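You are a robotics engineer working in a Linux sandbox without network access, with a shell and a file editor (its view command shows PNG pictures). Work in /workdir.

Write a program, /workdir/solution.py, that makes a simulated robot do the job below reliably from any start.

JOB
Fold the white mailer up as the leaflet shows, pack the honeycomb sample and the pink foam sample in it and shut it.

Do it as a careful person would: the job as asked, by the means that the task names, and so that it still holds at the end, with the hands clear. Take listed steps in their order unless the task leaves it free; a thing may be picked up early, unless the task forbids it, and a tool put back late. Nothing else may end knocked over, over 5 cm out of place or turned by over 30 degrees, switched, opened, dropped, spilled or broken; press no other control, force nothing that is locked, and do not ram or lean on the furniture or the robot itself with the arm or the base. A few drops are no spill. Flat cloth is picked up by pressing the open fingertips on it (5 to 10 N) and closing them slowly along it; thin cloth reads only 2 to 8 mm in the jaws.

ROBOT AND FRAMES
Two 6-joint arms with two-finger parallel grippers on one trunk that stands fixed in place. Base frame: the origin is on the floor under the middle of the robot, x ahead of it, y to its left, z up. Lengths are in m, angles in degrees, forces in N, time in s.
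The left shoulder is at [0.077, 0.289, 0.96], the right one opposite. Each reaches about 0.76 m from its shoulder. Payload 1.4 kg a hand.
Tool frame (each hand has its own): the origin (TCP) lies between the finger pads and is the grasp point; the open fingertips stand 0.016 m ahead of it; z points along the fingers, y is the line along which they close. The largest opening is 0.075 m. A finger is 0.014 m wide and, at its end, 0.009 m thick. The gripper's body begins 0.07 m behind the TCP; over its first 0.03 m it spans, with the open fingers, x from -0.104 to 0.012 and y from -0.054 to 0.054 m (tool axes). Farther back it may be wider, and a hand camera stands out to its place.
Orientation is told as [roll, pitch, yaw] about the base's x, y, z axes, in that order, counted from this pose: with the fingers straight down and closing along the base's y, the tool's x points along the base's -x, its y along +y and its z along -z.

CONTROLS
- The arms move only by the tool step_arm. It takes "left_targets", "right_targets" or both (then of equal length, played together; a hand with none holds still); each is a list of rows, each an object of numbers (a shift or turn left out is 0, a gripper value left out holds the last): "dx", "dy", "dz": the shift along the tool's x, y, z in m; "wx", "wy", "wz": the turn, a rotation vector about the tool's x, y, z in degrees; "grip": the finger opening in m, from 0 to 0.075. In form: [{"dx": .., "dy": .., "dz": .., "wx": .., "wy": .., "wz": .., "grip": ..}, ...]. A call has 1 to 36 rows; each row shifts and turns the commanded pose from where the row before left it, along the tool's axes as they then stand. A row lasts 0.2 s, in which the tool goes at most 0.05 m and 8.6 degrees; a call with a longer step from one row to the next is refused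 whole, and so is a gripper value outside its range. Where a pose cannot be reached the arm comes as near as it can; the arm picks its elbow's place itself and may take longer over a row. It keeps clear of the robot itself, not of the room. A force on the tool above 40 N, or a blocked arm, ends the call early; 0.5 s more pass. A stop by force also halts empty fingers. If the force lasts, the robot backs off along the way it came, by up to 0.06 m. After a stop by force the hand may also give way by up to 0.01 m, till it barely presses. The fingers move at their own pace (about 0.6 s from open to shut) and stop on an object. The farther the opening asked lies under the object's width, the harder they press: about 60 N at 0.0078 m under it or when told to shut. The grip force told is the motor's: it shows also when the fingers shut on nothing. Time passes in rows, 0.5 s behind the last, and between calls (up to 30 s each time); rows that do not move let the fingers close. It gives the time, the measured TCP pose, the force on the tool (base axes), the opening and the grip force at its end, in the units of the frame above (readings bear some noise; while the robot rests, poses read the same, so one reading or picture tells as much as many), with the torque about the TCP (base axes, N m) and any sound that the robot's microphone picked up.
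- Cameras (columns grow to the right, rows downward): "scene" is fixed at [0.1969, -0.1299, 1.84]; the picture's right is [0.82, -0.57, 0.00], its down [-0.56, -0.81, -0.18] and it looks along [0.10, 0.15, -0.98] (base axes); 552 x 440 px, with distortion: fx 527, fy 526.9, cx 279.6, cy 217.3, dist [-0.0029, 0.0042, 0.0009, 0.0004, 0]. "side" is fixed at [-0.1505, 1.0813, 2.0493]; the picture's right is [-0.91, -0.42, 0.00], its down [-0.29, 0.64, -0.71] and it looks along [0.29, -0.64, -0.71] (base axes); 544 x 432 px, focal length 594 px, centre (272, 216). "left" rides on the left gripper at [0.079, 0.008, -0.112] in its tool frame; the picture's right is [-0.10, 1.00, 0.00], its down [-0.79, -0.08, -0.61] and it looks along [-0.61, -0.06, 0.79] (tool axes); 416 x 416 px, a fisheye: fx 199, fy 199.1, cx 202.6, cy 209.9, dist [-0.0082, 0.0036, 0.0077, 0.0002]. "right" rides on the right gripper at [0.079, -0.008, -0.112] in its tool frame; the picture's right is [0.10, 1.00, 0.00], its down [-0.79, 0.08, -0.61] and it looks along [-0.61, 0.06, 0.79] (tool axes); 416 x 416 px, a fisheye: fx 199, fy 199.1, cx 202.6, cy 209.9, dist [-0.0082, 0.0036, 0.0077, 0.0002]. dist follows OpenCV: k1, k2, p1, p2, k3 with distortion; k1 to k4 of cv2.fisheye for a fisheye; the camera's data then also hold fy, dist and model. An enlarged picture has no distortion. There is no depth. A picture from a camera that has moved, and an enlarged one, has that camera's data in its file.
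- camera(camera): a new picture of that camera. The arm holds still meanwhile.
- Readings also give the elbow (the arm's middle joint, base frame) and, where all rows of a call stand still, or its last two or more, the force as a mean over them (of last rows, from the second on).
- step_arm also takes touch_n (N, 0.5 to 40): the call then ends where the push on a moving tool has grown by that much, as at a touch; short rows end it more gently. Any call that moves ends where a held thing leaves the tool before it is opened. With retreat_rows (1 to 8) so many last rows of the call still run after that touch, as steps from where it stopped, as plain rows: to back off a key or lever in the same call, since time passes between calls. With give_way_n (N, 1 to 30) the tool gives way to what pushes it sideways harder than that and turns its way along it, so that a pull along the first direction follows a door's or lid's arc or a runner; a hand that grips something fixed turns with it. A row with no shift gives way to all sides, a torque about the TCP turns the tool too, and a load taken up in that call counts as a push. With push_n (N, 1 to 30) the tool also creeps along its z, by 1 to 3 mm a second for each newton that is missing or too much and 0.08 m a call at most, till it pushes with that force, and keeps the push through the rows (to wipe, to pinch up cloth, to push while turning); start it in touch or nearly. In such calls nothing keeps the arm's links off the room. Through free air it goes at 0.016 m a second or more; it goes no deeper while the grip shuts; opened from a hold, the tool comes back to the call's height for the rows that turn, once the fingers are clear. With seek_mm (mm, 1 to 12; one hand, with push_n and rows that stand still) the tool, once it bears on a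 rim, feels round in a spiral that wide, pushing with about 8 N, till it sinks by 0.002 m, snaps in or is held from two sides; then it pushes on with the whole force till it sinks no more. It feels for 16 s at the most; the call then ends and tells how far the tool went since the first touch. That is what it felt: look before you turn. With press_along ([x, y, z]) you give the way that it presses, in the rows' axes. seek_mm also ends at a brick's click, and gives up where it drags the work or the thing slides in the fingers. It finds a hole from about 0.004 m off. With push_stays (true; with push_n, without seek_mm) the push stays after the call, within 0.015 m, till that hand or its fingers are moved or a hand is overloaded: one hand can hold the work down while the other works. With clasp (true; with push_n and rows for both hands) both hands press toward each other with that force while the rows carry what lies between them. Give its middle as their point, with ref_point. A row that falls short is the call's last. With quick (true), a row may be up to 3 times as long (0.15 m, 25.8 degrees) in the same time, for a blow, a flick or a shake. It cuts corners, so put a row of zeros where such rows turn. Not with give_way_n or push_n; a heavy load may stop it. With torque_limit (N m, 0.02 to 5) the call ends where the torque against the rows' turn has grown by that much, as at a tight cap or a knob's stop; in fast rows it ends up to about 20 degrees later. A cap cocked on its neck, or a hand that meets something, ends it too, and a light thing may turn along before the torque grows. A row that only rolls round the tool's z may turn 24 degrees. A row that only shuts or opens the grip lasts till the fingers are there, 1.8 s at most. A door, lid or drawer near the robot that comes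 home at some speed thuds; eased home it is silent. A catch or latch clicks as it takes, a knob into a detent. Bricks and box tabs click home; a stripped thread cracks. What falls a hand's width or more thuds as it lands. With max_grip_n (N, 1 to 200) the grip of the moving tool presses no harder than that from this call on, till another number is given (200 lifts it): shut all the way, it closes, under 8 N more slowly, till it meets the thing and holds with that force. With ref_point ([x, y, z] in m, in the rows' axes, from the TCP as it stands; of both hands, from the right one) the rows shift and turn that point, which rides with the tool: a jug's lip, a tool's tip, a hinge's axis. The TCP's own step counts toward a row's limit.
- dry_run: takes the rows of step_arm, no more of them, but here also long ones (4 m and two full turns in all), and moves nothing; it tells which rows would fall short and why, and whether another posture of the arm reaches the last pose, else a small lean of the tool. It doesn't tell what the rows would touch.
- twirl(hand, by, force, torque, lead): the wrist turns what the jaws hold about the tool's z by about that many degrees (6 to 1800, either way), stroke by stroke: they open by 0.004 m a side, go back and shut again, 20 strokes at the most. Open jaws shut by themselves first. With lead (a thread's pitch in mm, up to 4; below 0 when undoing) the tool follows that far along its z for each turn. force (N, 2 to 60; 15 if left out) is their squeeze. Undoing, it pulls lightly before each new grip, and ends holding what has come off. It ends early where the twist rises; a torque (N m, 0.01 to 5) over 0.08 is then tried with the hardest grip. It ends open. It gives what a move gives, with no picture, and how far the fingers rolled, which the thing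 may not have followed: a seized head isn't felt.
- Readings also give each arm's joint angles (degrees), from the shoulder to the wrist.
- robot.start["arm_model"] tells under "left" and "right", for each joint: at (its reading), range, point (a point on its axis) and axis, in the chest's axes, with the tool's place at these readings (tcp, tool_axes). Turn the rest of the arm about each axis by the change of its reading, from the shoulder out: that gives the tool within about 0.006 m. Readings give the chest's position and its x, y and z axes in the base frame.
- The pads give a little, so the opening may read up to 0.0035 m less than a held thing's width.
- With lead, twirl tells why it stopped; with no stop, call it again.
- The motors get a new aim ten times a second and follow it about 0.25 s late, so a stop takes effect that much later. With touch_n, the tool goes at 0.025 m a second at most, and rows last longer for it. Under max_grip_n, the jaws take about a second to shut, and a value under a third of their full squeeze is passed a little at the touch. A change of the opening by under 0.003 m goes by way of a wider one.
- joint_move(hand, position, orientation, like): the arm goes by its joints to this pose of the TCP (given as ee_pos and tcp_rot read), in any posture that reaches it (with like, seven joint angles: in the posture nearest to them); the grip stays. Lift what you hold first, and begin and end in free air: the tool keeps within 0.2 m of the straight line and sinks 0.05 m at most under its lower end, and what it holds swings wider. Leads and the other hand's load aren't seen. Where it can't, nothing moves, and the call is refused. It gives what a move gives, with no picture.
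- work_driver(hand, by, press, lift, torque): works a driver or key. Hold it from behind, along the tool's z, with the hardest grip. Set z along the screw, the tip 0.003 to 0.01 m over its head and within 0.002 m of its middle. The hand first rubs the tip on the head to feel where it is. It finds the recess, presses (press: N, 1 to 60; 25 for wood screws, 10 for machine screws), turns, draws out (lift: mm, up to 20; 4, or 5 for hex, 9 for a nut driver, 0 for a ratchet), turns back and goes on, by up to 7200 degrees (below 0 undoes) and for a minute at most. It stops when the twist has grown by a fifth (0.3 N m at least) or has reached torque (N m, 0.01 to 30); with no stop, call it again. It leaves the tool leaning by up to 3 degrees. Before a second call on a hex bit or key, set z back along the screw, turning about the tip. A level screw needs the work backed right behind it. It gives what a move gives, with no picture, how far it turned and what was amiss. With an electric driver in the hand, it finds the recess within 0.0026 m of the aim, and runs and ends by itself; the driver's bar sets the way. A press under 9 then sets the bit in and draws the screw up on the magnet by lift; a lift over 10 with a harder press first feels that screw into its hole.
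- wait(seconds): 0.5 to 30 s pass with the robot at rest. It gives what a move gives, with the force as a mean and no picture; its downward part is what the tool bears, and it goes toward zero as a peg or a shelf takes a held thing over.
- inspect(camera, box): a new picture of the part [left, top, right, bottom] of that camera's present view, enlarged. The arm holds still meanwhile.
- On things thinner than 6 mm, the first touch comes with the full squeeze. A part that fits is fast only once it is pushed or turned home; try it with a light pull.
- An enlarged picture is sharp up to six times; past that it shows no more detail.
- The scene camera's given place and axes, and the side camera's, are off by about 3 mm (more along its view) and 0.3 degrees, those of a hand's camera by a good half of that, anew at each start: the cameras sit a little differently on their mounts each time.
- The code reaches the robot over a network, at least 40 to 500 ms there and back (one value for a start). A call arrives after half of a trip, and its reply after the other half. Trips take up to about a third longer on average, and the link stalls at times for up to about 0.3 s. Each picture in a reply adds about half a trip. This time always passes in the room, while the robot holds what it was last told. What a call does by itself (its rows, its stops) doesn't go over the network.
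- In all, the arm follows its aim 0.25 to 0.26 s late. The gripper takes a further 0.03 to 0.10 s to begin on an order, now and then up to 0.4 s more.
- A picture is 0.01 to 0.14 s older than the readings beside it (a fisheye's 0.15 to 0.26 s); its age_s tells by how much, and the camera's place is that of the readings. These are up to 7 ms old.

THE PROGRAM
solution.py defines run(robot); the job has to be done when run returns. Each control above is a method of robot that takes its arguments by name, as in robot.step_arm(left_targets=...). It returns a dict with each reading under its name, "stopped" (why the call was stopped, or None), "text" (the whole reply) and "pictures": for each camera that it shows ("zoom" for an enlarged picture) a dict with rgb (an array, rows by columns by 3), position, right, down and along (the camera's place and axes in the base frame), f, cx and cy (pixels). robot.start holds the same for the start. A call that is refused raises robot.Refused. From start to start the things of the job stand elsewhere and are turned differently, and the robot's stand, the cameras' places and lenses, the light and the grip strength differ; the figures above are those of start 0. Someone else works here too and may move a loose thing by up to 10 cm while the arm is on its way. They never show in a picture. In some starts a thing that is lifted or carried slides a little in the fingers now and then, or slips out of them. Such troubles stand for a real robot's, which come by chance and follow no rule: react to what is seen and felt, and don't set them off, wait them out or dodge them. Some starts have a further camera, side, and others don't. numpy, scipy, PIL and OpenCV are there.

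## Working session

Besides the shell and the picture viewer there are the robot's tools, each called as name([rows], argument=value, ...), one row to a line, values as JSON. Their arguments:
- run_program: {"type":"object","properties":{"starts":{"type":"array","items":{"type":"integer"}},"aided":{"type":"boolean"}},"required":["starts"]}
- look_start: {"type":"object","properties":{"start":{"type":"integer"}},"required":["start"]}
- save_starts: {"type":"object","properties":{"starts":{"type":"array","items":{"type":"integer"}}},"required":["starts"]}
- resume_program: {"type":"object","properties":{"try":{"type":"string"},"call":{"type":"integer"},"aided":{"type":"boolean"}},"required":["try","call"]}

Start 0 reads:
time: 0.0
left_ee_pos: [0.3115, 0.1125, 0.9792]
left_tcp_rot: [-0.6, 0.3, -0.7]
left_wrist_force: [-0.3, 0.0, 0.2]
left_moment: [0.01, -0.04, 0.04]
left_grip_width: 0.0746
left_gripper_force: 0.0
left_joint angles: [32.2, 17.2, 0.0, 85.1, 77.7, 89.3, 31.5]
left_elbow: [0.1401, 0.2485, 1.2121]
right_ee_pos: [0.2133, -0.5049, 0.9991]
right_tcp_rot: [-1.2, -0.3, -0.5]
right_wrist_force: [0.1, 0.0, -0.6]
right_moment: [0.0, 0.0, 0.01]
right_grip_width: 0.0751
right_gripper_force: 0.0
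right_joint angles: [-45.8, 1.9, 0.0, 98.3, 78.7, 90.6, -45.3]
right_elbow: [0.0811, -0.3205, 1.224]
chest position: [-0.0, -0.0, 0.9599]
chest axes: [[1.0, 0.0004, 0.0], [-0.0004, 1.0, 0.0], [0.0, 0.0, 1.0]]
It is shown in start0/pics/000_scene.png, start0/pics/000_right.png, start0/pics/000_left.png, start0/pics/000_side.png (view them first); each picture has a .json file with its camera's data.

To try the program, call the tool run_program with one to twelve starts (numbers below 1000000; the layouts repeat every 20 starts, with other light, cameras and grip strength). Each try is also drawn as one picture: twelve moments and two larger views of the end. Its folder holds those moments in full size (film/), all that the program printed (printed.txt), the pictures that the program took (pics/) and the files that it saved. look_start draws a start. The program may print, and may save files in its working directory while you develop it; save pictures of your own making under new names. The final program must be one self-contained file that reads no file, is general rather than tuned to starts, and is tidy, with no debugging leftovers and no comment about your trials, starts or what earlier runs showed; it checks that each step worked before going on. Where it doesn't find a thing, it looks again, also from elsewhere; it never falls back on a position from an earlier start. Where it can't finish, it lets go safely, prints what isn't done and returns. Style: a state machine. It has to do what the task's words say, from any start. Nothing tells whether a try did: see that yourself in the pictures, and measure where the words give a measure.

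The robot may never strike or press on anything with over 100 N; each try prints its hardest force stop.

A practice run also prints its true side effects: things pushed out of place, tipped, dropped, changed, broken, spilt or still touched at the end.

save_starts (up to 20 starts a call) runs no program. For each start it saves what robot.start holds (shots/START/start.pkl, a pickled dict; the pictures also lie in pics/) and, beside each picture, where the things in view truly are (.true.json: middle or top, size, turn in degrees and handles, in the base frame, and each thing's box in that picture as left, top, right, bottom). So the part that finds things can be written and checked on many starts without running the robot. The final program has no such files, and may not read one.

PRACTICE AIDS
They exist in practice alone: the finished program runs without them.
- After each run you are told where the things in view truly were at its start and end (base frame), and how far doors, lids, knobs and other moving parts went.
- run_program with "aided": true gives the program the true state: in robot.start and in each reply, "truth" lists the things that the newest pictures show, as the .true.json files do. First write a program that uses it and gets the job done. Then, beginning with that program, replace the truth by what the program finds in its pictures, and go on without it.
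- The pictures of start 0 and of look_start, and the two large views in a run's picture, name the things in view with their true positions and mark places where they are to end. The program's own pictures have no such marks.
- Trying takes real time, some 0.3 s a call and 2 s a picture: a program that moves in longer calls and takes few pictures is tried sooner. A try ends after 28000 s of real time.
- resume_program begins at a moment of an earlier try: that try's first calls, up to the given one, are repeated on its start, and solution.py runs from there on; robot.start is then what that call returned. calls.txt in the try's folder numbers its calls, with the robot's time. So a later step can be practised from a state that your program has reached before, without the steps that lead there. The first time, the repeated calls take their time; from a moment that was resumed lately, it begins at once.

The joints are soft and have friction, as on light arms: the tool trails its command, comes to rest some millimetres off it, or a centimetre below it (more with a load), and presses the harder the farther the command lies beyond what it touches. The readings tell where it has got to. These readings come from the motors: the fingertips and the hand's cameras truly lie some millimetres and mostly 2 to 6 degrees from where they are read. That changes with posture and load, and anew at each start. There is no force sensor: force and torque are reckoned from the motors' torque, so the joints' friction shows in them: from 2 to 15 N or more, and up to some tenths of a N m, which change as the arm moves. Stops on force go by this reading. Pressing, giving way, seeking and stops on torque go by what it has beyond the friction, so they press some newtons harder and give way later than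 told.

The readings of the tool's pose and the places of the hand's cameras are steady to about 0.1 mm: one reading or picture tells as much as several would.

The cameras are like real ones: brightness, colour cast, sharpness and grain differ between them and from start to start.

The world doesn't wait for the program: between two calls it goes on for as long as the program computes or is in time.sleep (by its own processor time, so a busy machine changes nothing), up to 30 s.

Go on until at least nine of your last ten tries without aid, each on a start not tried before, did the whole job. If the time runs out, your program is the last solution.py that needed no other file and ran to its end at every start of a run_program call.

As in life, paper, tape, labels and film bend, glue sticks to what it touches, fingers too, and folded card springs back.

```bash
cd /workdir; ls -laR . | head -50; nproc; free -g; python3 --version
```

```text
.:
total 16
drwxr-xr-x  4 agent agent 4096 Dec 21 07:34 .
drwxr-xr-x 22 root  root  4096 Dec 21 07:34 ..
drwxr-xr-x  2 agent agent 4096 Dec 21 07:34 pics
drwxr-xr-x  3 agent agent 4096 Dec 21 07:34 start0

./pics:
total 8
drwxr-xr-x 2 agent agent 4096 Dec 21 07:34 .
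drwxr-xr-x 4 agent agent 4096 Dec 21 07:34 ..

./start0:
total 12
drwxr-xr-x 3 agent agent 4096 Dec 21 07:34 .
drwxr-xr-x 4 agent agent 4096 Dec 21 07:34 ..
drwxr-xr-x 2 agent agent 4096 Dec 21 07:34 pics

./start0/pics:
total 1156
drwxr-xr-x 2 agent agent   4096 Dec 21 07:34 .
drwxr-xr-x 3 agent agent   4096 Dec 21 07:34 ..
-rw-r--r-- 1 agent agent    275 Jan  1  1970 000_left.json
-rw-r--r-- 1 agent agent 232296 Jan  1  1970 000_left.png
-rw-r--r-- 1 agent agent    276 Jan  1  1970 000_right.json
-rw-r--r-- 1 agent agent 230576 Jan  1  1970 000_right.png
-rw-r--r-- 1 agent agent    275 Jan  1  1970 000_scene.json
-rw-r--r-- 1 agent agent 335056 Jan  1  1970 000_scene.png
-rw-r--r-- 1 agent agent    199 Jan  1  1970 000_side.json
-rw-r--r-- 1 agent agent 352831 Jan  1  1970 000_side.png
2
               total        used        free      shared  buff/cache   available
Mem:               3           0           3           0           0           3
Swap:              0           0           0
Python 3.13.15
```

View /workdir/start0/pics/000_scene.png

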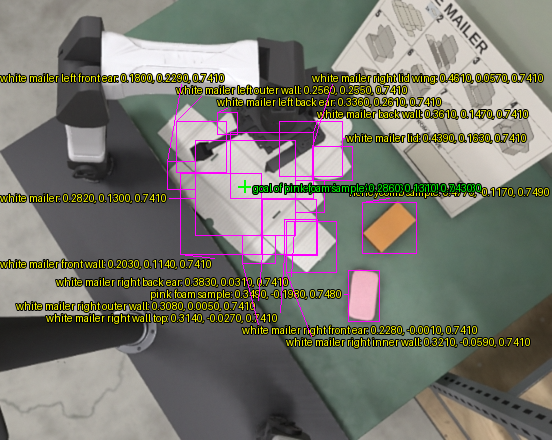

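View /workdir/start0/pics/000_right.png

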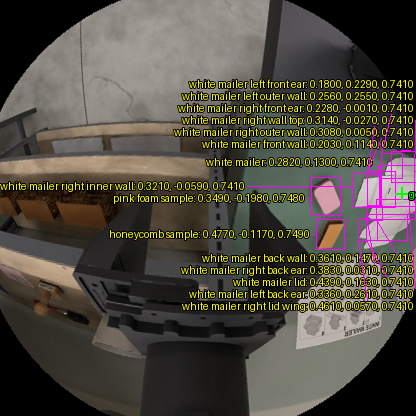

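View /workdir/start0/pics/000_left.png

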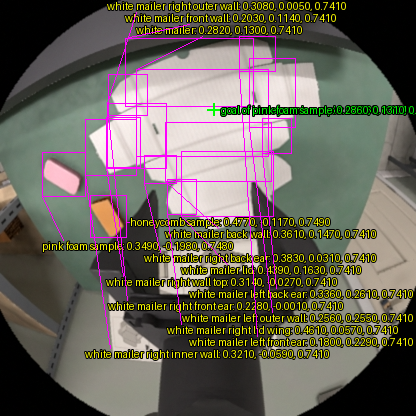

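View /workdir/start0/pics/000_side.png

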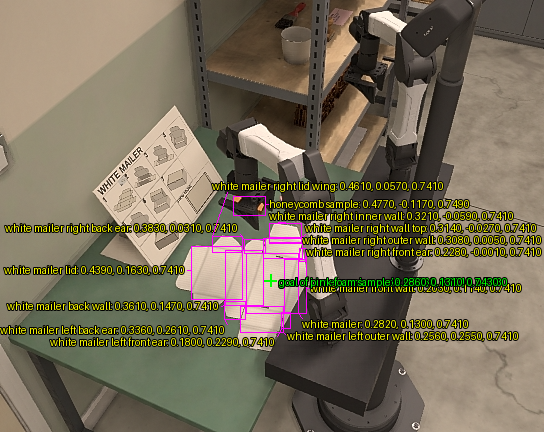

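save_starts(starts=[0,1,2,3,4,5,6,7,8,9,10,11,12,13,14,15,16,17,18,19])

```text
shots/0: start.pkl, pics/000_scene.true.json, pics/000_right.true.json, pics/000_left.true.json, pics/000_side.true.json
shots/1: start.pkl, pics/000_scene.true.json, pics/000_right.true.json, pics/000_left.true.json, pics/000_side.true.json
shots/2: start.pkl, pics/000_scene.true.json, pics/000_right.true.json, pics/000_left.true.json, pics/000_side.true.json
shots/3: start.pkl, pics/000_scene.true.json, pics/000_right.true.json, pics/000_left.true.json, pics/000_side.true.json
shots/4: start.pkl, pics/000_scene.true.json, pics/000_right.true.json, pics/000_left.true.json, pics/000_side.true.json
shots/5: start.pkl, pics/000_scene.true.json, pics/000_right.true.json, pics/000_left.true.json, pics/000_side.true.json
shots/6: start.pkl, pics/000_scene.true.json, pics/000_right.true.json, pics/000_left.true.json, pics/000_side.true.json
shots/7: start.pkl, pics/000_scene.true.json, pics/000_right.true.json, pics/000_left.true.json, pics/000_side.true.json
shots/8: start.pkl, pics/000_scene.true.json, pics/000_right.true.json, pics/000_left.true.json, pics/000_side.true.json
shots/9: start.pkl, pics/000_scene.true.json, pics/000_right.true.json, pics/000_left.true.json, pics/000_side.true.json
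shots/10: start.pkl, pics/000_scene.true.json, pics/000_right.true.json, pics/000_left.true.json, pics/000_side.true.json
shots/11: start.pkl, pics/000_scene.true.json, pics/000_right.true.json, pics/000_left.true.json, pics/000_side.true.json
shots/12: start.pkl, pics/000_scene.true.json, pics/000_right.true.json, pics/000_left.true.json, pics/000_side.true.json
shots/13: start.pkl, pics/000_scene.true.json, pics/000_right.true.json, pics/000_left.true.json, pics/000_side.true.json
shots/14: start.pkl, pics/000_scene.true.json, pics/000_right.true.json, pics/000_left.true.json, pics/000_side.true.json
shots/15: start.pkl, pics/000_scene.true.json, pics/000_right.true.json, pics/000_left.true.json, pics/000_side.true.json
shots/16: start.pkl, pics/000_scene.true.json, pics/000_right.true.json, pics/000_left.true.json, pics/000_side.true.json
shots/17: start.pkl, pics/000_scene.true.json, pics/000_right.true.json, pics/000_left.true.json, pics/000_side.true.json
shots/18: start.pkl, pics/000_scene.true.json, pics/000_right.true.json, pics/000_left.true.json, pics/000_side.true.json
shots/19: start.pkl, pics/000_scene.true.json, pics/000_right.true.json, pics/000_left.true.json, pics/000_side.true.json
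```

```bash
cd /workdir; cat start0/pics/*.json; ls -R shots | head -40
```

```text
{"position": [0.2332, 0.1228, 1.0914], "right": [0.1098, 0.9939, -0.0116], "down": [0.7892, -0.0801, 0.6089], "along": [0.6042, -0.076, -0.7931], "f": 199.0, "cx": 202.6, "cy": 209.9, "fy": 199.1, "dist": [-0.0082, 0.0036, 0.0077, 0.0002], "model": "fisheye", "age_s": 0.247}{"position": [0.1347, -0.5107, 1.1111], "right": [-0.0882, 0.9958, -0.0213], "down": [0.7847, 0.0826, 0.6143], "along": [0.6135, 0.0375, -0.7888], "f": 199.0, "cx": 202.6, "cy": 209.9, "fy": 199.1, "dist": [-0.0082, 0.0036, 0.0077, 0.0002], "model": "fisheye", "age_s": 0.244}{"position": [0.1969, -0.1299, 1.84], "right": [0.8201, -0.5722, 0.0], "down": [-0.5628, -0.8067, -0.1799], "along": [0.1029, 0.1475, -0.9837], "f": 527.0, "cx": 279.6, "cy": 217.3, "fy": 526.9, "dist": [-0.0029, 0.0042, 0.0009, 0.0004, 0], "model": "radial", "age_s": 0.109}{"position": [-0.1505, 1.0813, 2.0493], "right": [-0.9091, -0.4167, 0.0], "down": [-0.295, 0.6437, -0.7062], "along": [0.2942, -0.6419, -0.7081], "f": 593.5, "cx": 272.0, "cy": 216.0, "age_s": 0.099}shots:
0
1
10
11
12
13
14
15
16
17
18
19
2
3
4
5
6
7
8
9

shots/0:
pics
start.pkl

shots/0/pics:
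000_left.json
000_left.png
000_left.true.json
000_right.json
000_right.png
000_right.true.json
000_scene.json
000_scene.png
000_scene.true.json
000_side.json
000_side.png
000_side.true.json
```

```bash
cd /workdir; cat shots/0/pics/000_scene.true.json; echo; python3 -c "
import pickle
d=pickle.load(open('shots/0/start.pkl','rb'))
for k,v in d.items():
    if k=='pictures':
        for c,p in v.items(): print(c,{a:(b if a!='rgb' else b.shape) for a,b in p.items()})
    else: print(k,':',v)
"; pip list 2>/dev/null
```

```text
{"time_s": 0.0, "things": [{"name": "white mailer", "centre": [0.282, 0.13, 0.741], "size": [0.196, 0.103, 0.003], "yaw": -78.0, "tilt": 0, "foot_top_z": [0.74, 0.743], "box": [195, 140, 295, 235]}, {"name": "honeycomb sample", "centre": [0.477, -0.117, 0.749], "size": [0.1, 0.054, 0.018], "yaw": -173.0, "tilt": 0, "foot_top_z": [0.74, 0.758], "box": [362, 202, 416, 253]}, {"name": "white mailer inside", "top": [0.286, 0.131, 0.743], "size": [0.152, 0.076], "yaw": -78.0}, {"name": "pink foam sample", "centre": [0.349, -0.198, 0.748], "size": [0.1, 0.054, 0.017], "yaw": -133.0, "tilt": 0, "foot_top_z": [0.74, 0.757], "box": [348, 270, 379, 321]}, {"name": "white mailer back wall", "centre": [0.361, 0.147, 0.741], "moves": "turns", "axis": [0.2, -0.98, 0.0], "pivot": [0.332, 0.141, 0.741], "now": -0.0, "shut_open": [90.0, 0.0], "box": [230, 132, 313, 198]}, {"name": "white mailer front wall", "centre": [0.203, 0.114, 0.741], "moves": "turns", "axis": [-0.2, 0.98, 0.0], "pivot": [0.231, 0.12, 0.741], "now": 0.0, "shut_open": [90.0, 0.0], "box": [180, 173, 261, 254]}, {"name": "white mailer right back ear", "centre": [0.383, 0.031, 0.741], "handles": [[0.383, 0.014, 0.741]], "moves": "turns", "axis": [-0.98, -0.2, 0.0], "pivot": [0.381, 0.054, 0.741], "now":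 0.0, "shut_open": [90.0, 0.0], "box": [295, 180, 324, 212]}, {"name": "white mailer right outer wall", "centre": [0.308, 0.005, 0.741], "moves": "turns", "axis": [-0.98, -0.2, 0.0], "pivot": [0.302, 0.034, 0.741], "now": -0.0, "shut_open": [90.0, 0.0], "box": [262, 199, 316, 254]}, {"name": "white mailer lid", "centre": [0.439, 0.163, 0.741], "moves": "turns", "axis": [0.2, -0.98, 0.0], "pivot": [0.39, 0.153, 0.741], "now": -0.0, "shut_open": [90.0, 0.0], "box": [279, 121, 342, 176]}, {"name": "white mailer right wall top", "centre": [0.314, -0.027, 0.741], "moves": "turns", "axis": [-0.98, -0.2, 0.0], "pivot": [0.314, -0.024, 0.741], "now": -0.0, "shut_open": [90.0, 0.0], "box": [284, 219, 317, 255]}, {"name": "white mailer left back ear", "centre": [0.336, 0.261, 0.741], "handles": [[0.328, 0.277, 0.741]], "moves": "turns", "axis": [0.98, 0.2, 0.0], "pivot": [0.342, 0.24, 0.741], "now": 0.0, "shut_open": [90.0, 0.0], "box": [217, 112, 237, 134]}, {"name": "white mailer right front ear", "centre": [0.228, -0.001, 0.741], "handles": [[0.235, -0.017, 0.741]], "moves": "turns", "axis": [-0.98, -0.2, 0.0], "pivot": [0.221, 0.021, 0.741], "now": -0.0, "shut_open": [90.0, 0.0], "box": [242, 235, 275, 263]}, {"name": "white mailer left outer wall", "centre": [0.256, 0.255, 0.741], "moves": "turns", "axis": [0.98, 0.2, 0.0], "pivot": [0.262, 0.226, 0.741], "now": -0.0, "shut_open": [90.0, 0.0], "box": [176, 121, 226, 172]}, {"name": "white mailer right lid wing", "centre": [0.461, 0.057, 0.741], "handles": [[0.475, 0.039, 0.741]], "moves": "turns", "axis": [-0.98, -0.2, 0.0], "pivot": [0.455, 0.077, 0.741], "now": 0.0, "shut_open": [90.0, 0.0], "box": [312, 146, 352, 180]}, {"name": "white mailer left front ear", "centre": [0.18, 0.229, 0.741], "handles": [[0.18, 0.246, 0.741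]], "moves": "turns", "axis": [0.98, 0.2, 0.0], "pivot": [0.182, 0.206, 0.741], "now": -0.0, "shut_open": [90.0, 0.0], "box": [167, 161, 195, 189]}, {"name": "white mailer right inner wall", "centre": [0.321, -0.059, 0.741], "handles": [[0.325, -0.08, 0.741]], "moves": "turns", "axis": [-0.98, -0.2, 0.0], "pivot": [0.315, -0.031, 0.741], "now": -0.0, "shut_open": [90.0, 0.0], "box": [286, 221, 336, 272]}]}
stopped : None
text : time: 0.0
left_ee_pos: [0.3115, 0.1125, 0.9792]
left_tcp_rot: [-0.6, 0.3, -0.7]
left_wrist_force: [-0.3, 0.0, 0.2]
left_moment: [0.01, -0.04, 0.04]
left_grip_width: 0.0746
left_gripper_force: 0.0
left_joint angles: [32.2, 17.2, 0.0, 85.1, 77.7, 89.3, 31.5]
left_elbow: [0.1401, 0.2485, 1.2121]
right_ee_pos: [0.2133, -0.5049, 0.9991]
right_tcp_rot: [-1.2, -0.3, -0.5]
right_wrist_force: [0.1, 0.0, -0.6]
right_moment: [0.0, 0.0, 0.01]
right_grip_width: 0.0751
right_gripper_force: 0.0
right_joint angles: [-45.8, 1.9, 0.0, 98.3, 78.7, 90.6, -45.3]
right_elbow: [0.0811, -0.3205, 1.224]
chest position: [-0.0, -0.0, 0.9599]
chest axes: [[1.0, 0.0004, 0.0], [-0.0004, 1.0, 0.0], [0.0, 0.0, 1.0]]
time : 0.0
left_ee_pos : [0.3115, 0.1125, 0.9792]
left_tcp_rot : [-0.6, 0.3, -0.7]
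left_wrist_force : [-0.3, 0.0, 0.2]
left_moment : [0.01, -0.04, 0.04]
left_grip_width : 0.0746
left_gripper_force : 0.0
left_joint angles : [32.2, 17.2, 0.0, 85.1, 77.7, 89.3, 31.5]
left_elbow : [0.1401, 0.2485, 1.2121]
right_ee_pos : [0.2133, -0.5049, 0.9991]
right_tcp_rot : [-1.2, -0.3, -0.5]
right_wrist_force : [0.1, 0.0, -0.6]
right_moment : [0.0, 0.0, 0.01]
right_grip_width : 0.0751
right_gripper_force : 0.0
right_joint angles : [-45.8, 1.9, 0.0, 98.3, 78.7, 90.6, -45.3]
right_elbow : [0.0811, -0.3205, 1.224]
chest position : [-0.0, -0.0, 0.9599]
chest axes : [[1.0, 0.0004, 0.0], [-0.0004, 1.0, 0.0], [0.0, 0.0, 1.0]]
scene {'position': array([ 0.1969, -0.1299,  1.84  ]), 'right': array([ 0.8201, -0.5722,  0.    ]), 'down': array([-0.5628, -0.8067, -0.1799]), 'along': array([ 0.1029,  0.1475, -0.9837]), 'f': 527.0, 'cx': 279.6, 'cy': 217.3, 'fy': 526.9, 'dist': array([-0.0029,  0.0042,  0.0009,  0.0004,  0.    ]), 'model': 'radial', 'age_s': 0.109, 'rgb': (440, 552, 3)}
right {'position': array([ 0.1347, -0.5107,  1.1111]), 'right': array([-0.0882,  0.9958, -0.0213]), 'down': array([0.7847, 0.0826, 0.6143]), 'along': array([ 0.6135,  0.0375, -0.7888]), 'f': 199.0, 'cx': 202.6, 'cy': 209.9, 'fy': 199.1, 'dist': array([-0.0082,  0.0036,  0.0077,  0.0002]), 'model': 'fisheye', 'age_s': 0.244, 'rgb': (416, 416, 3)}
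left {'position': array([0.2332, 0.1228, 1.0914]), 'right': array([ 0.1098,  0.9939, -0.0116]), 'down': array([ 0.7892, -0.0801,  0.6089]), 'along': array([ 0.6042, -0.076 , -0.7931]), 'f': 199.0, 'cx': 202.6, 'cy': 209.9, 'fy': 199.1, 'dist': array([-0.0082,  0.0036,  0.0077,  0.0002]), 'model': 'fisheye', 'age_s': 0.247, 'rgb': (416, 416, 3)}
side {'position': array([-0.1505,  1.0813,  2.0493]), 'right': array([-0.9091, -0.4167,  0.    ]), 'down': array([-0.295 ,  0.6437, -0.7062]), 'along': array([ 0.2942, -0.6419, -0.7081]), 'f': 593.5, 'cx': 272.0, 'cy': 216.0, 'age_s': 0.099, 'rgb': (432, 544, 3)}
arm_model : {'left': {'at': [32.17, 17.15, 0.0, 85.05, 77.73, 89.31, 31.48], 'range': [[-148.0, 173.0], [-88.0, 118.0], [0.0, 0.0], [2.0, 175.0], [-88.0, 88.0], [2.0, 178.0], [-118.0, 118.0]], 'point': [[0.06, 0.3, -0.0409], [0.0769, 0.2893, 0.0], [0.0769, 0.2893, 0.0], [0.1428, 0.2479, 0.2523], [0.3562, 0.1136, 0.2591], [0.3898, 0.0925, 0.1852], [0.3561, 0.1132, 0.1498]], 'axis': [[0.0, 0.0, -1.0], [0.5325, 0.8464, 0.0], [0.0, 0.0, 0.0], [0.5325, 0.8464, 0.0], [0.5325, 0.8464, 0.0], [0.8464, -0.5325, 0.0011], [0.0054, 0.0108, 0.9999]], 'slides': [False, False, False, False, False, False, False], 'tcp': [0.3114, 0.1123, 0.0191], 'tool_axes': [[-0.9999, 0.0122, 0.0053], [0.0121, 0.9999, -0.0108], [-0.0054, -0.0108, -0.9999]]}, 'right': {'at': [-45.81, 1.87, 0.0, 98.34, 78.75, 90.63, -45.29], 'range': [[-148.0, 173.0], [-88.0, 118.0], [0.0, 0.0], [2.0, 175.0], [-88.0, 88.0], [2.0, 178.0], [-118.0, 118.0]], 'point': [[0.06, -0.3, -0.0409], [0.074, -0.3143, 0.0], [0.074, -0.3143, 0.0], [0.08, -0.3205, 0.2639], [0.2554, -0.501, 0.2795], [0.2839, -0.5303, 0.2062], [0.2565, -0.5027, 0.1702]], 'axis': [[0.0, 0.0, 1.0], [0.717, 0.6971, 0.0], [0.0, 0.0, 0.0], [0.717, 0.6971, 0.0],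 [0.717, 0.6971, 0.0], [-0.697, 0.7169, -0.0183], [0.0049, -0.0207, -0.9998]], 'slides': [False, False, False, False, False, False, False], 'tcp': [0.2132, -0.505, 0.039], 'tool_axes': [[-0.9999, 0.0091, -0.005], [0.0092, 0.9997, -0.0207], [0.0049, -0.0207, -0.9998]]}}
```

```bash
cd /workdir; mkdir -p v; python3 -c "
from PIL import Image
for c in ['scene','side','left']:
    im=Image.open(f'shots/0/pics/000_{c}.png'); im.resize((im.width*2,im.height*2),Image.LANCZOS).save(f'v/{c}.png')
W=Image.new('RGB',(552*4,440*5))
for i in range(20):
    im=Image.open(f'shots/{i}/pics/000_scene.png'); W.paste(im,((i%4)*552,(i//4)*440))
W.save('v/all.png')
"
```

```text
(no output)
```

View /workdir/v/all.png

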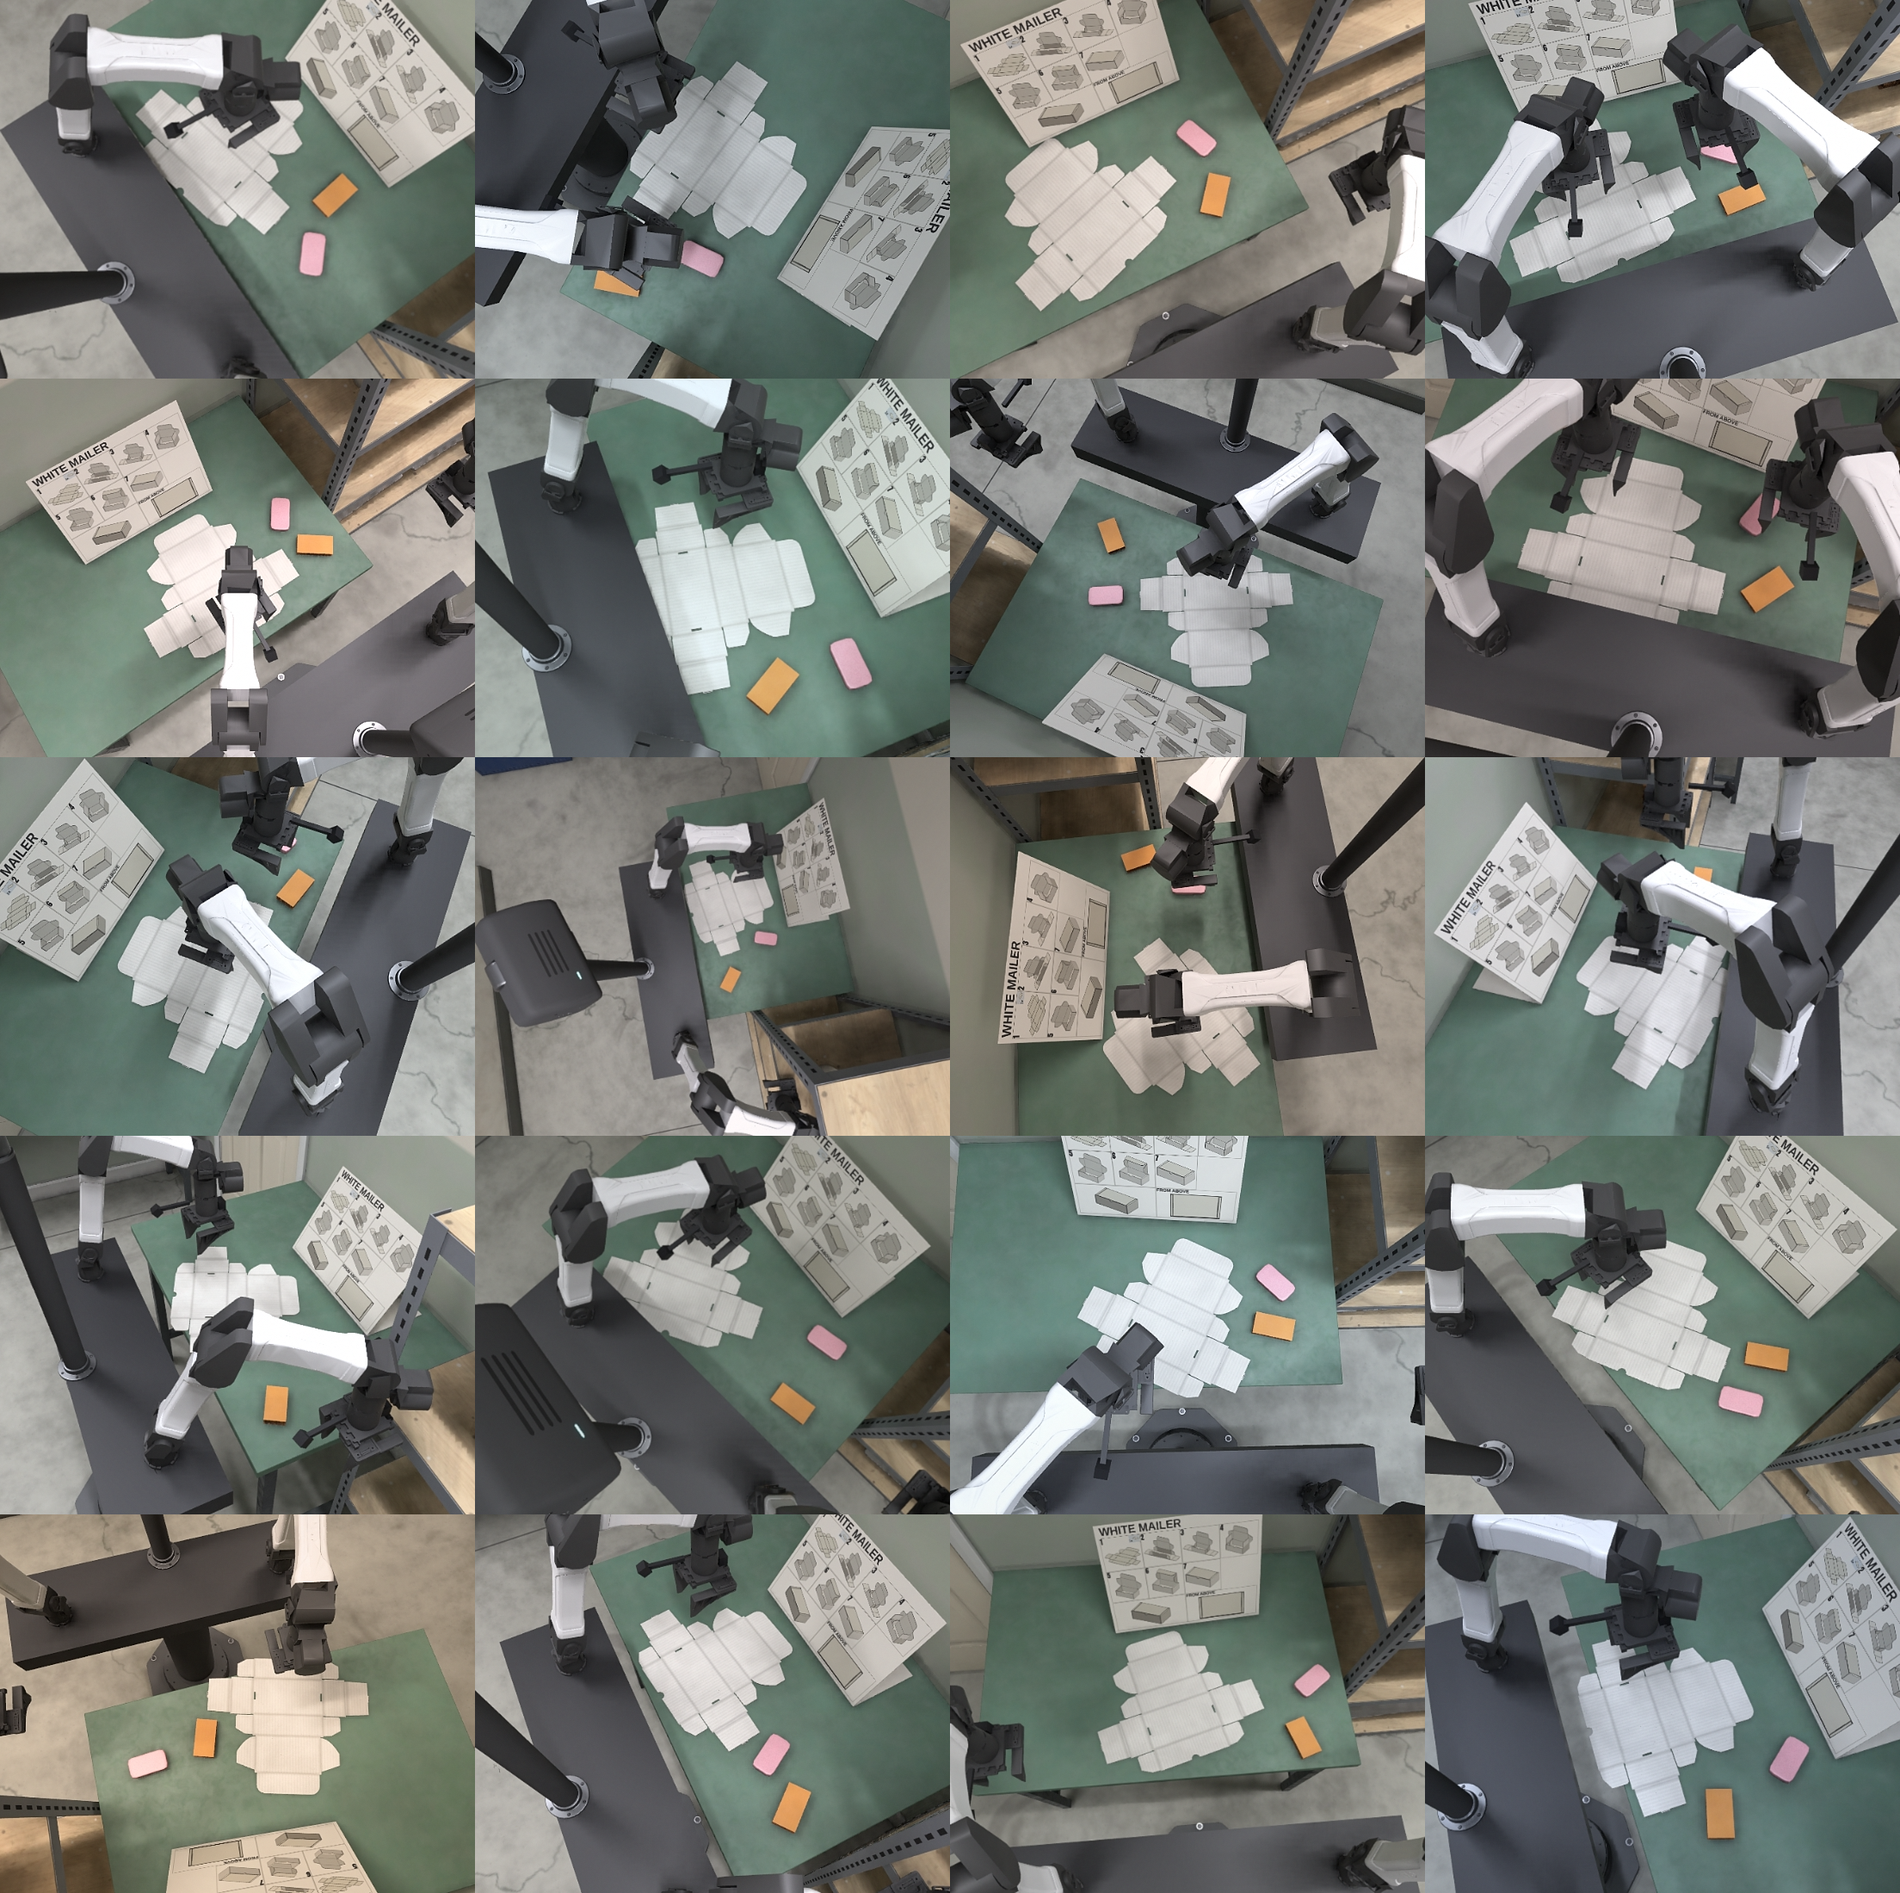

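View /workdir/v/left.png

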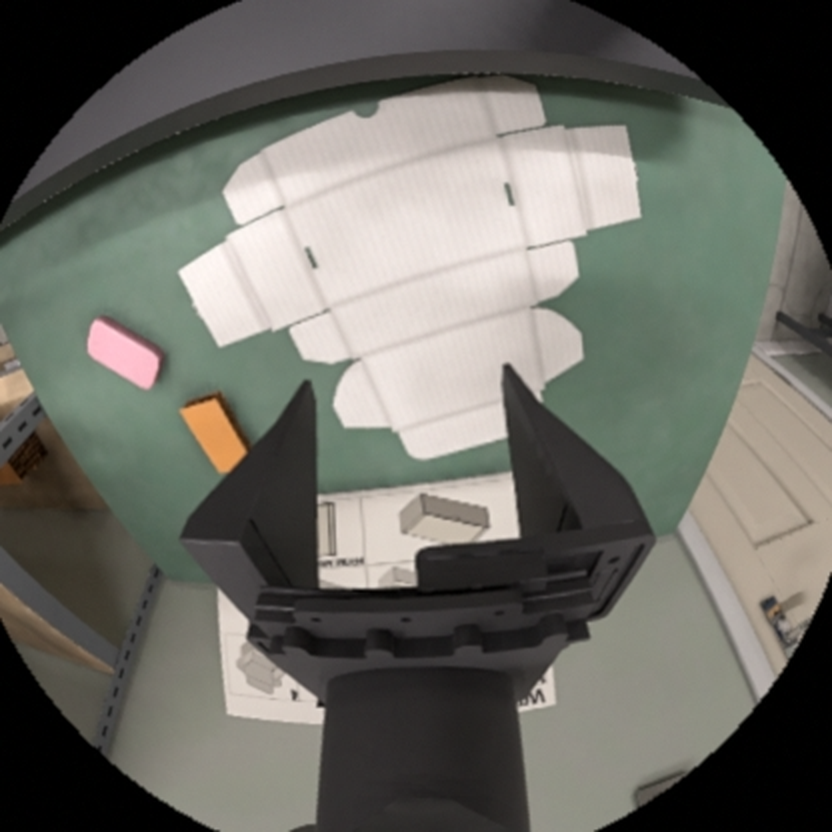

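View /workdir/v/side.png

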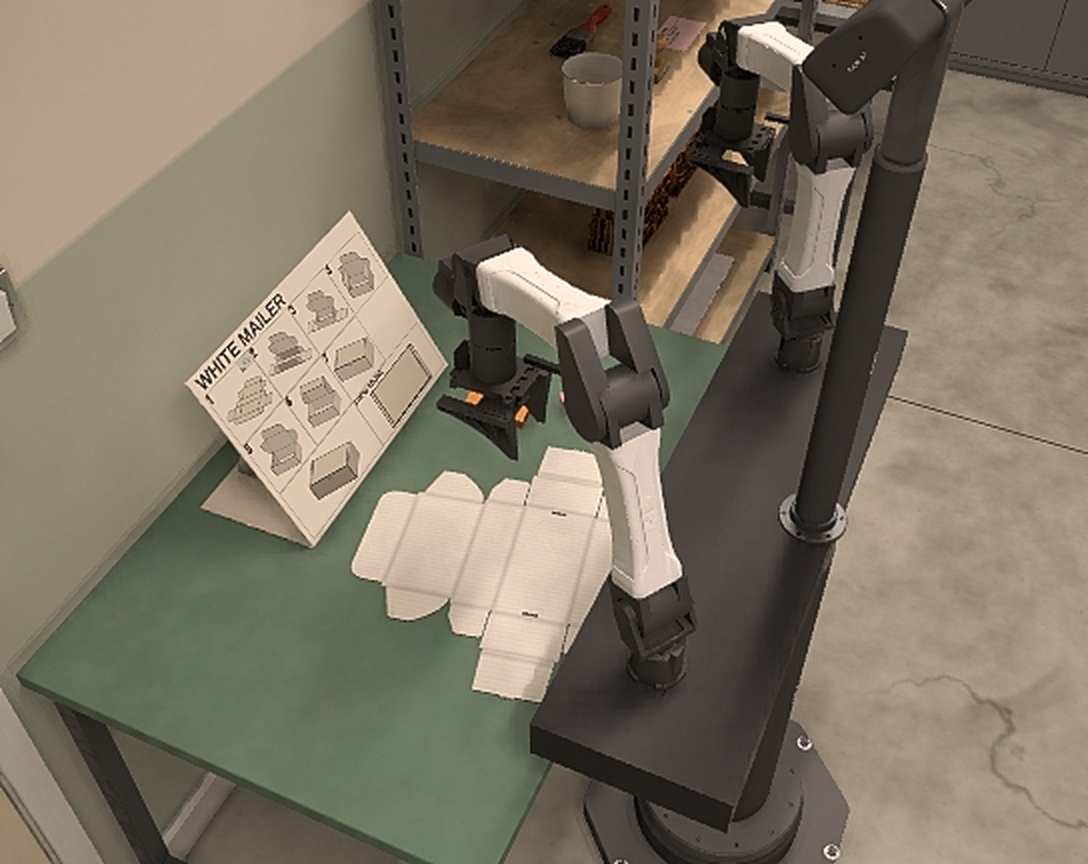

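```bash
cd /workdir; cat > tab.py <<'E'
import json,pickle,glob,numpy as np
for i in range(20):
    T={}
    for f in glob.glob(f'shots/{i}/pics/*.true.json'):
        for t in json.load(open(f))['things']: T[t['name']]=t
    d=pickle.load(open(f'shots/{i}/start.pkl','rb'))
    g=lambda n:(T[n]['centre'],T[n]['size'],T[n]['yaw']) if n in T else None
    print(i,g('white mailer'),g('honeycomb sample'),g('pink foam sample'),list(d['pictures']))
    print('    ',d['left_ee_pos'],d['right_ee_pos'],d['chest position'],d['chest axes'][0],d['pictures']['scene']['position'],d['pictures']['scene']['f'], d['pictures']['left']['f'],d['pictures']['left']['rgb'].shape)
    if i==0: N=set(T)
    N|=set(T)
print(N)
E
python3 tab.py
```

```text
0 ([0.282, 0.13, 0.741], [0.196, 0.103, 0.003], -78.0) ([0.477, -0.117, 0.749], [0.1, 0.054, 0.018], -173.0) ([0.349, -0.198, 0.748], [0.1, 0.054, 0.017], -133.0) ['scene', 'right', 'left', 'side']
     [0.3115, 0.1125, 0.9792] [0.2133, -0.5049, 0.9991] [-0.0, -0.0, 0.9599] [1.0, 0.0004, 0.0] [ 0.1969 -0.1299  1.84  ] 527.0 199.0 (416, 416, 3)
1 ([0.375, 0.073, 0.741], [0.196, 0.103, 0.003], -99.0) ([0.36, -0.284, 0.749], [0.1, 0.054, 0.018], 16.0) ([0.5, -0.159, 0.748], [0.1, 0.054, 0.017], -178.0) ['scene', 'right', 'left', 'side']
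     [0.2638, 0.0627, 1.0045] [0.3512, -0.1768, 0.9501] [-0.0001, 0.0001, 0.96] [1.0, 0.0, 0.0] [ 0.5157 -0.1311  1.761 ] 514.0 199.0 (416, 416, 3)
2 ([0.472, 0.02, 0.741], [0.196, 0.103, 0.003], -71.0) ([0.426, -0.273, 0.749], [0.1, 0.054, 0.018], -38.0) ([0.578, -0.295, 0.748], [0.1, 0.054, 0.017], -157.0) ['scene', 'right', 'left', 'side']
     [0.3647, 0.463, 0.9525] [0.2244, -0.5016, 0.9795] [0.0, 0.0001, 0.9603] [1.0, 0.0, 0.0] [ 0.2289 -0.1082  1.8753] 546.2 199.0 (416, 416, 3)
3 ([0.307, 0.084, 0.741], [0.196, 0.103, 0.003], -82.0) ([0.266, -0.246, 0.749], [0.1, 0.054, 0.018], 96.0) ([0.395, -0.238, 0.748], [0.1, 0.054, 0.017], -124.0) ['scene', 'right', 'left', 'side']
     [0.3199, 0.0863, 0.9521] [0.2935, -0.1591, 1.0119] [0.0002, -0.0, 0.9602] [1.0, 0.0, 0.0] [ 0.0813 -0.0073  1.7306] 490.6 199.0 (416, 416, 3)
4 ([0.45, 0.091, 0.741], [0.196, 0.103, 0.003], -93.0) ([0.439, -0.214, 0.749], [0.1, 0.054, 0.018], 53.0) ([0.571, -0.188, 0.748], [0.1, 0.054, 0.017], -37.0) ['scene', 'right', 'left', 'side']
     [0.3192, 0.0918, 0.9509] [0.2524, -0.4715, 1.0064] [0.0, 0.0, 0.96] [1.0, 0.0004, 0.0] [0.1582 0.2331 2.1177] 597.7 199.0 (416, 416, 3)
5 ([0.246, 0.066, 0.741], [0.196, 0.103, 0.003], -101.0) ([0.328, -0.19, 0.749], [0.1, 0.054, 0.018], 29.0) ([0.491, -0.204, 0.748], [0.1, 0.054, 0.017], 88.0) ['scene', 'right', 'left', 'side']
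     [0.3147, 0.1166, 0.95] [0.2331, -0.4819, 0.9746] [0.0, -0.0, 0.9601] [1.0, 0.0, 0.0] [ 0.1351 -0.3696  1.7584] 597.7 199.0 (416, 416, 3)
6 ([0.373, 0.12, 0.741], [0.196, 0.103, 0.003], -64.0) ([0.34, -0.236, 0.749], [0.1, 0.054, 0.018], -135.0) ([0.511, -0.169, 0.748], [0.1, 0.054, 0.017], -63.0) ['scene', 'right', 'left', 'side']
     [0.3148, 0.1028, 0.9504] [0.2569, -0.4634, 0.9805] [-0.0, 0.0001, 0.9599] [1.0, 0.0, 0.0] [0.591  0.1277 1.7813] 418.5 199.0 (416, 416, 3)
7 ([0.259, 0.119, 0.741], [0.196, 0.103, 0.003], -90.0) ([0.289, -0.193, 0.749], [0.1, 0.054, 0.018], -43.0) ([0.453, -0.149, 0.748], [0.1, 0.054, 0.017], 153.0) ['scene', 'right', 'left', 'side']
     [0.3569, 0.1717, 0.9514] [0.353, -0.1758, 0.9502] [0.0, -0.0, 0.96] [1.0, 0.0, 0.0] [ 0.0754 -0.0207  1.6851] 519.0 199.0 (416, 416, 3)
8 ([0.336, 0.141, 0.741], [0.196, 0.103, 0.003], -88.0) ([0.268, -0.16, 0.749], [0.1, 0.054, 0.018], -103.0) ([0.372, -0.289, 0.748], [0.1, 0.054, 0.017], 164.0) ['scene', 'right', 'left', 'side']
     [0.3097, 0.1217, 0.9513] [0.3108, -0.1197, 0.9499] [-0.0001, 0.0, 0.96] [1.0, 0.0004, 0.0] [0.2028 0.3357 1.7014] 457.9 199.0 (416, 416, 3)
9 ([0.285, 0.219, 0.741], [0.196, 0.103, 0.003], -82.0) ([0.294, -0.115, 0.749], [0.1, 0.054, 0.018], 53.0) ([0.484, 0.035, 0.748], [0.1, 0.054, 0.017], 161.0) ['scene', 'right', 'left', 'side']
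     [0.3732, 0.2938, 0.9505] [0.3339, -0.5135, 0.9534] [0.0001, -0.0002, 0.96] [1.0, 0.0004, 0.0] [ 0.2368 -0.04    1.9167] 306.0 199.0 (416, 416, 3)
10 ([0.341, 0.286, 0.741], [0.196, 0.103, 0.003], -58.0) ([0.454, -0.172, 0.749], [0.1, 0.054, 0.018], 14.0) ([0.319, -0.073, 0.748], [0.1, 0.054, 0.017], -7.0) ['scene', 'right', 'left', 'side']
     [0.3457, 0.2781, 0.9499] [0.2702, -0.029, 0.9502] [-0.0001, 0.0001, 0.96] [1.0, 0.0004, 0.0] [0.3569 0.3262 1.7774] 431.3 199.0 (416, 416, 3)
11 ([0.275, 0.092, 0.741], [0.196, 0.103, 0.003], -108.0) ([0.278, -0.309, 0.749], [0.1, 0.054, 0.018], -87.0) ([0.494, -0.243, 0.748], [0.1, 0.054, 0.017], 66.0) ['scene', 'right', 'left', 'side']
     [0.3165, 0.1062, 0.9533] [0.3256, -0.2219, 1.003] [0.0002, 0.0001, 0.9599] [1.0, 0.0, 0.0] [0.2131 0.476  1.6123] 434.8 199.0 (416, 416, 3)
12 ([0.37, 0.199, 0.741], [0.196, 0.103, 0.003], -115.0) ([0.368, -0.232, 0.749], [0.1, 0.054, 0.018], -121.0) ([0.492, -0.073, 0.748], [0.1, 0.054, 0.017], -169.0) ['scene', 'right', 'left', 'side']
     [0.3355, 0.2091, 0.9495] [0.3559, -0.4771, 0.9518] [-0.0, 0.0001, 0.9599] [1.0, 0.0, 0.0] [-0.0075 -0.8262  1.8308] 597.7 199.0 (416, 416, 3)
13 ([0.28, 0.195, 0.741], [0.196, 0.103, 0.003], -65.0) ([0.282, -0.213, 0.749], [0.1, 0.054, 0.018], -83.0) ([0.462, -0.171, 0.748], [0.1, 0.054, 0.017], 97.0) ['scene', 'right', 'left', 'side']
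     [0.3533, 0.1768, 0.9502] [0.2212, -0.4839, 0.9782] [0.0, 0.0001, 0.96] [1.0, 0.0004, 0.0] [ 0.092  -0.1238  1.8558] 499.5 199.0 (416, 416, 3)
14 ([0.425, 0.027, 0.741], [0.196, 0.103, 0.003], -117.0) ([0.448, -0.252, 0.749], [0.1, 0.054, 0.018], 76.0) ([0.561, -0.263, 0.748], [0.1, 0.054, 0.017], 45.0) ['scene', 'right', 'left', 'side']
     [0.2587, 0.0848, 1.0096] [0.2263, -0.4964, 1.0055] [-0.0, -0.0, 0.9601] [1.0, 0.0, 0.0] [ 0.2894 -0.0338  1.7919] 488.0 199.0 (416, 416, 3)
15 ([0.373, 0.06, 0.741], [0.196, 0.103, 0.003], -62.0) ([0.566, -0.186, 0.749], [0.1, 0.054, 0.018], 129.0) ([0.445, -0.225, 0.748], [0.1, 0.054, 0.017], 125.0) ['scene', 'right', 'left', 'side']
     [0.3169, 0.1067, 0.9791] [0.3034, -0.5486, 0.9537] [0.0, 0.0, 0.9601] [1.0, 0.0, 0.0] [ 0.1979 -0.2562  1.8134] 529.7 199.0 (416, 416, 3)
16 ([0.399, 0.235, 0.741], [0.196, 0.103, 0.003], -107.0) ([0.455, -0.013, 0.749], [0.1, 0.054, 0.018], 161.0) ([0.483, -0.175, 0.748], [0.1, 0.054, 0.017], 93.0) ['scene', 'right', 'left', 'side']
     [0.317, 0.2386, 0.9498] [0.2943, -0.4124, 0.9463] [0.0001, -0.0001, 0.96] [1.0, 0.0, 0.0] [0.6599 0.028  1.8124] 466.7 199.0 (416, 416, 3)
17 ([0.334, 0.203, 0.741], [0.196, 0.103, 0.003], -83.0) ([0.384, -0.205, 0.749], [0.1, 0.054, 0.018], -142.0) ([0.404, -0.075, 0.748], [0.1, 0.054, 0.017], 30.0) ['scene', 'right', 'left', 'side']
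     [0.3538, 0.2839, 0.9498] [0.361, -0.4684, 0.9476] [0.0, 0.0, 0.9601] [1.0, 0.0004, 0.0] [ 0.1327 -0.329   1.7841] 526.9 199.0 (416, 416, 3)
18 ([0.456, 0.037, 0.741], [0.196, 0.103, 0.003], -74.0) ([0.381, -0.276, 0.749], [0.1, 0.054, 0.018], -162.0) ([0.539, -0.329, 0.748], [0.1, 0.054, 0.017], -54.0) ['scene', 'right', 'left', 'side']
     [0.2918, 0.4171, 0.9489] [0.2243, -0.5017, 1.0153] [0.0, 0.0, 0.96] [1.0, 0.0, 0.0] [0.121  0.0382 1.8202] 486.9 199.0 (416, 416, 3)
19 ([0.319, 0.122, 0.741], [0.196, 0.103, 0.003], -91.0) ([0.42, -0.144, 0.749], [0.1, 0.054, 0.018], 72.0) ([0.605, -0.082, 0.748], [0.1, 0.054, 0.017], 38.0) ['scene', 'right', 'left', 'side']
     [0.3068, 0.1308, 0.9969] [0.2733, -0.4465, 1.0114] [0.0001, 0.0002, 0.9601] [1.0, 0.0004, 0.0] [ 0.2418 -0.332   1.7601] 566.3 199.0 (416, 416, 3)
{'white mailer left outer wall', 'white mailer left lid wing', 'white mailer right inner wall', 'white mailer left front ear', 'white mailer inside', 'white mailer lid', 'white mailer left inner wall', 'white mailer back wall', 'white mailer tuck flap', 'pink foam sample', 'rubber stamp', 'white mailer right back ear', 'white mailer left back ear', 'white mailer right wall top', 'white mailer right lid wing', 'white mailer left wall top', 'white mailer', 'white mailer right outer wall', 'glue pot', 'honeycomb sample', 'white mailer right front ear', 'white mailer front wall'}
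```

```bash
cd /workdir; cat > solution.py <<'E'
import numpy as np
from PIL import Image
def run(robot):
    print([m for m in dir(robot) if not m.startswith('_')])
    r=robot.inspect(camera='scene',box=[0,0,290,200]); print(r['text']); print({k:v for k,v in r['pictures']['zoom'].items() if k!='rgb'}, r['pictures']['zoom']['rgb'].shape)
    r=robot.inspect(camera='scene',box=[10,20,130,120])
    r=robot.inspect(camera='scene',box=[110,0,260,110])
    r=robot.inspect(camera='scene',box=[40,70,170,170])
    r=robot.inspect(camera='scene',box=[140,40,270,150])
    r=robot.inspect(camera='scene',box=[50,150,290,370])
    print(robot.start.get('truth'))
E
```

```text
(no output)
```

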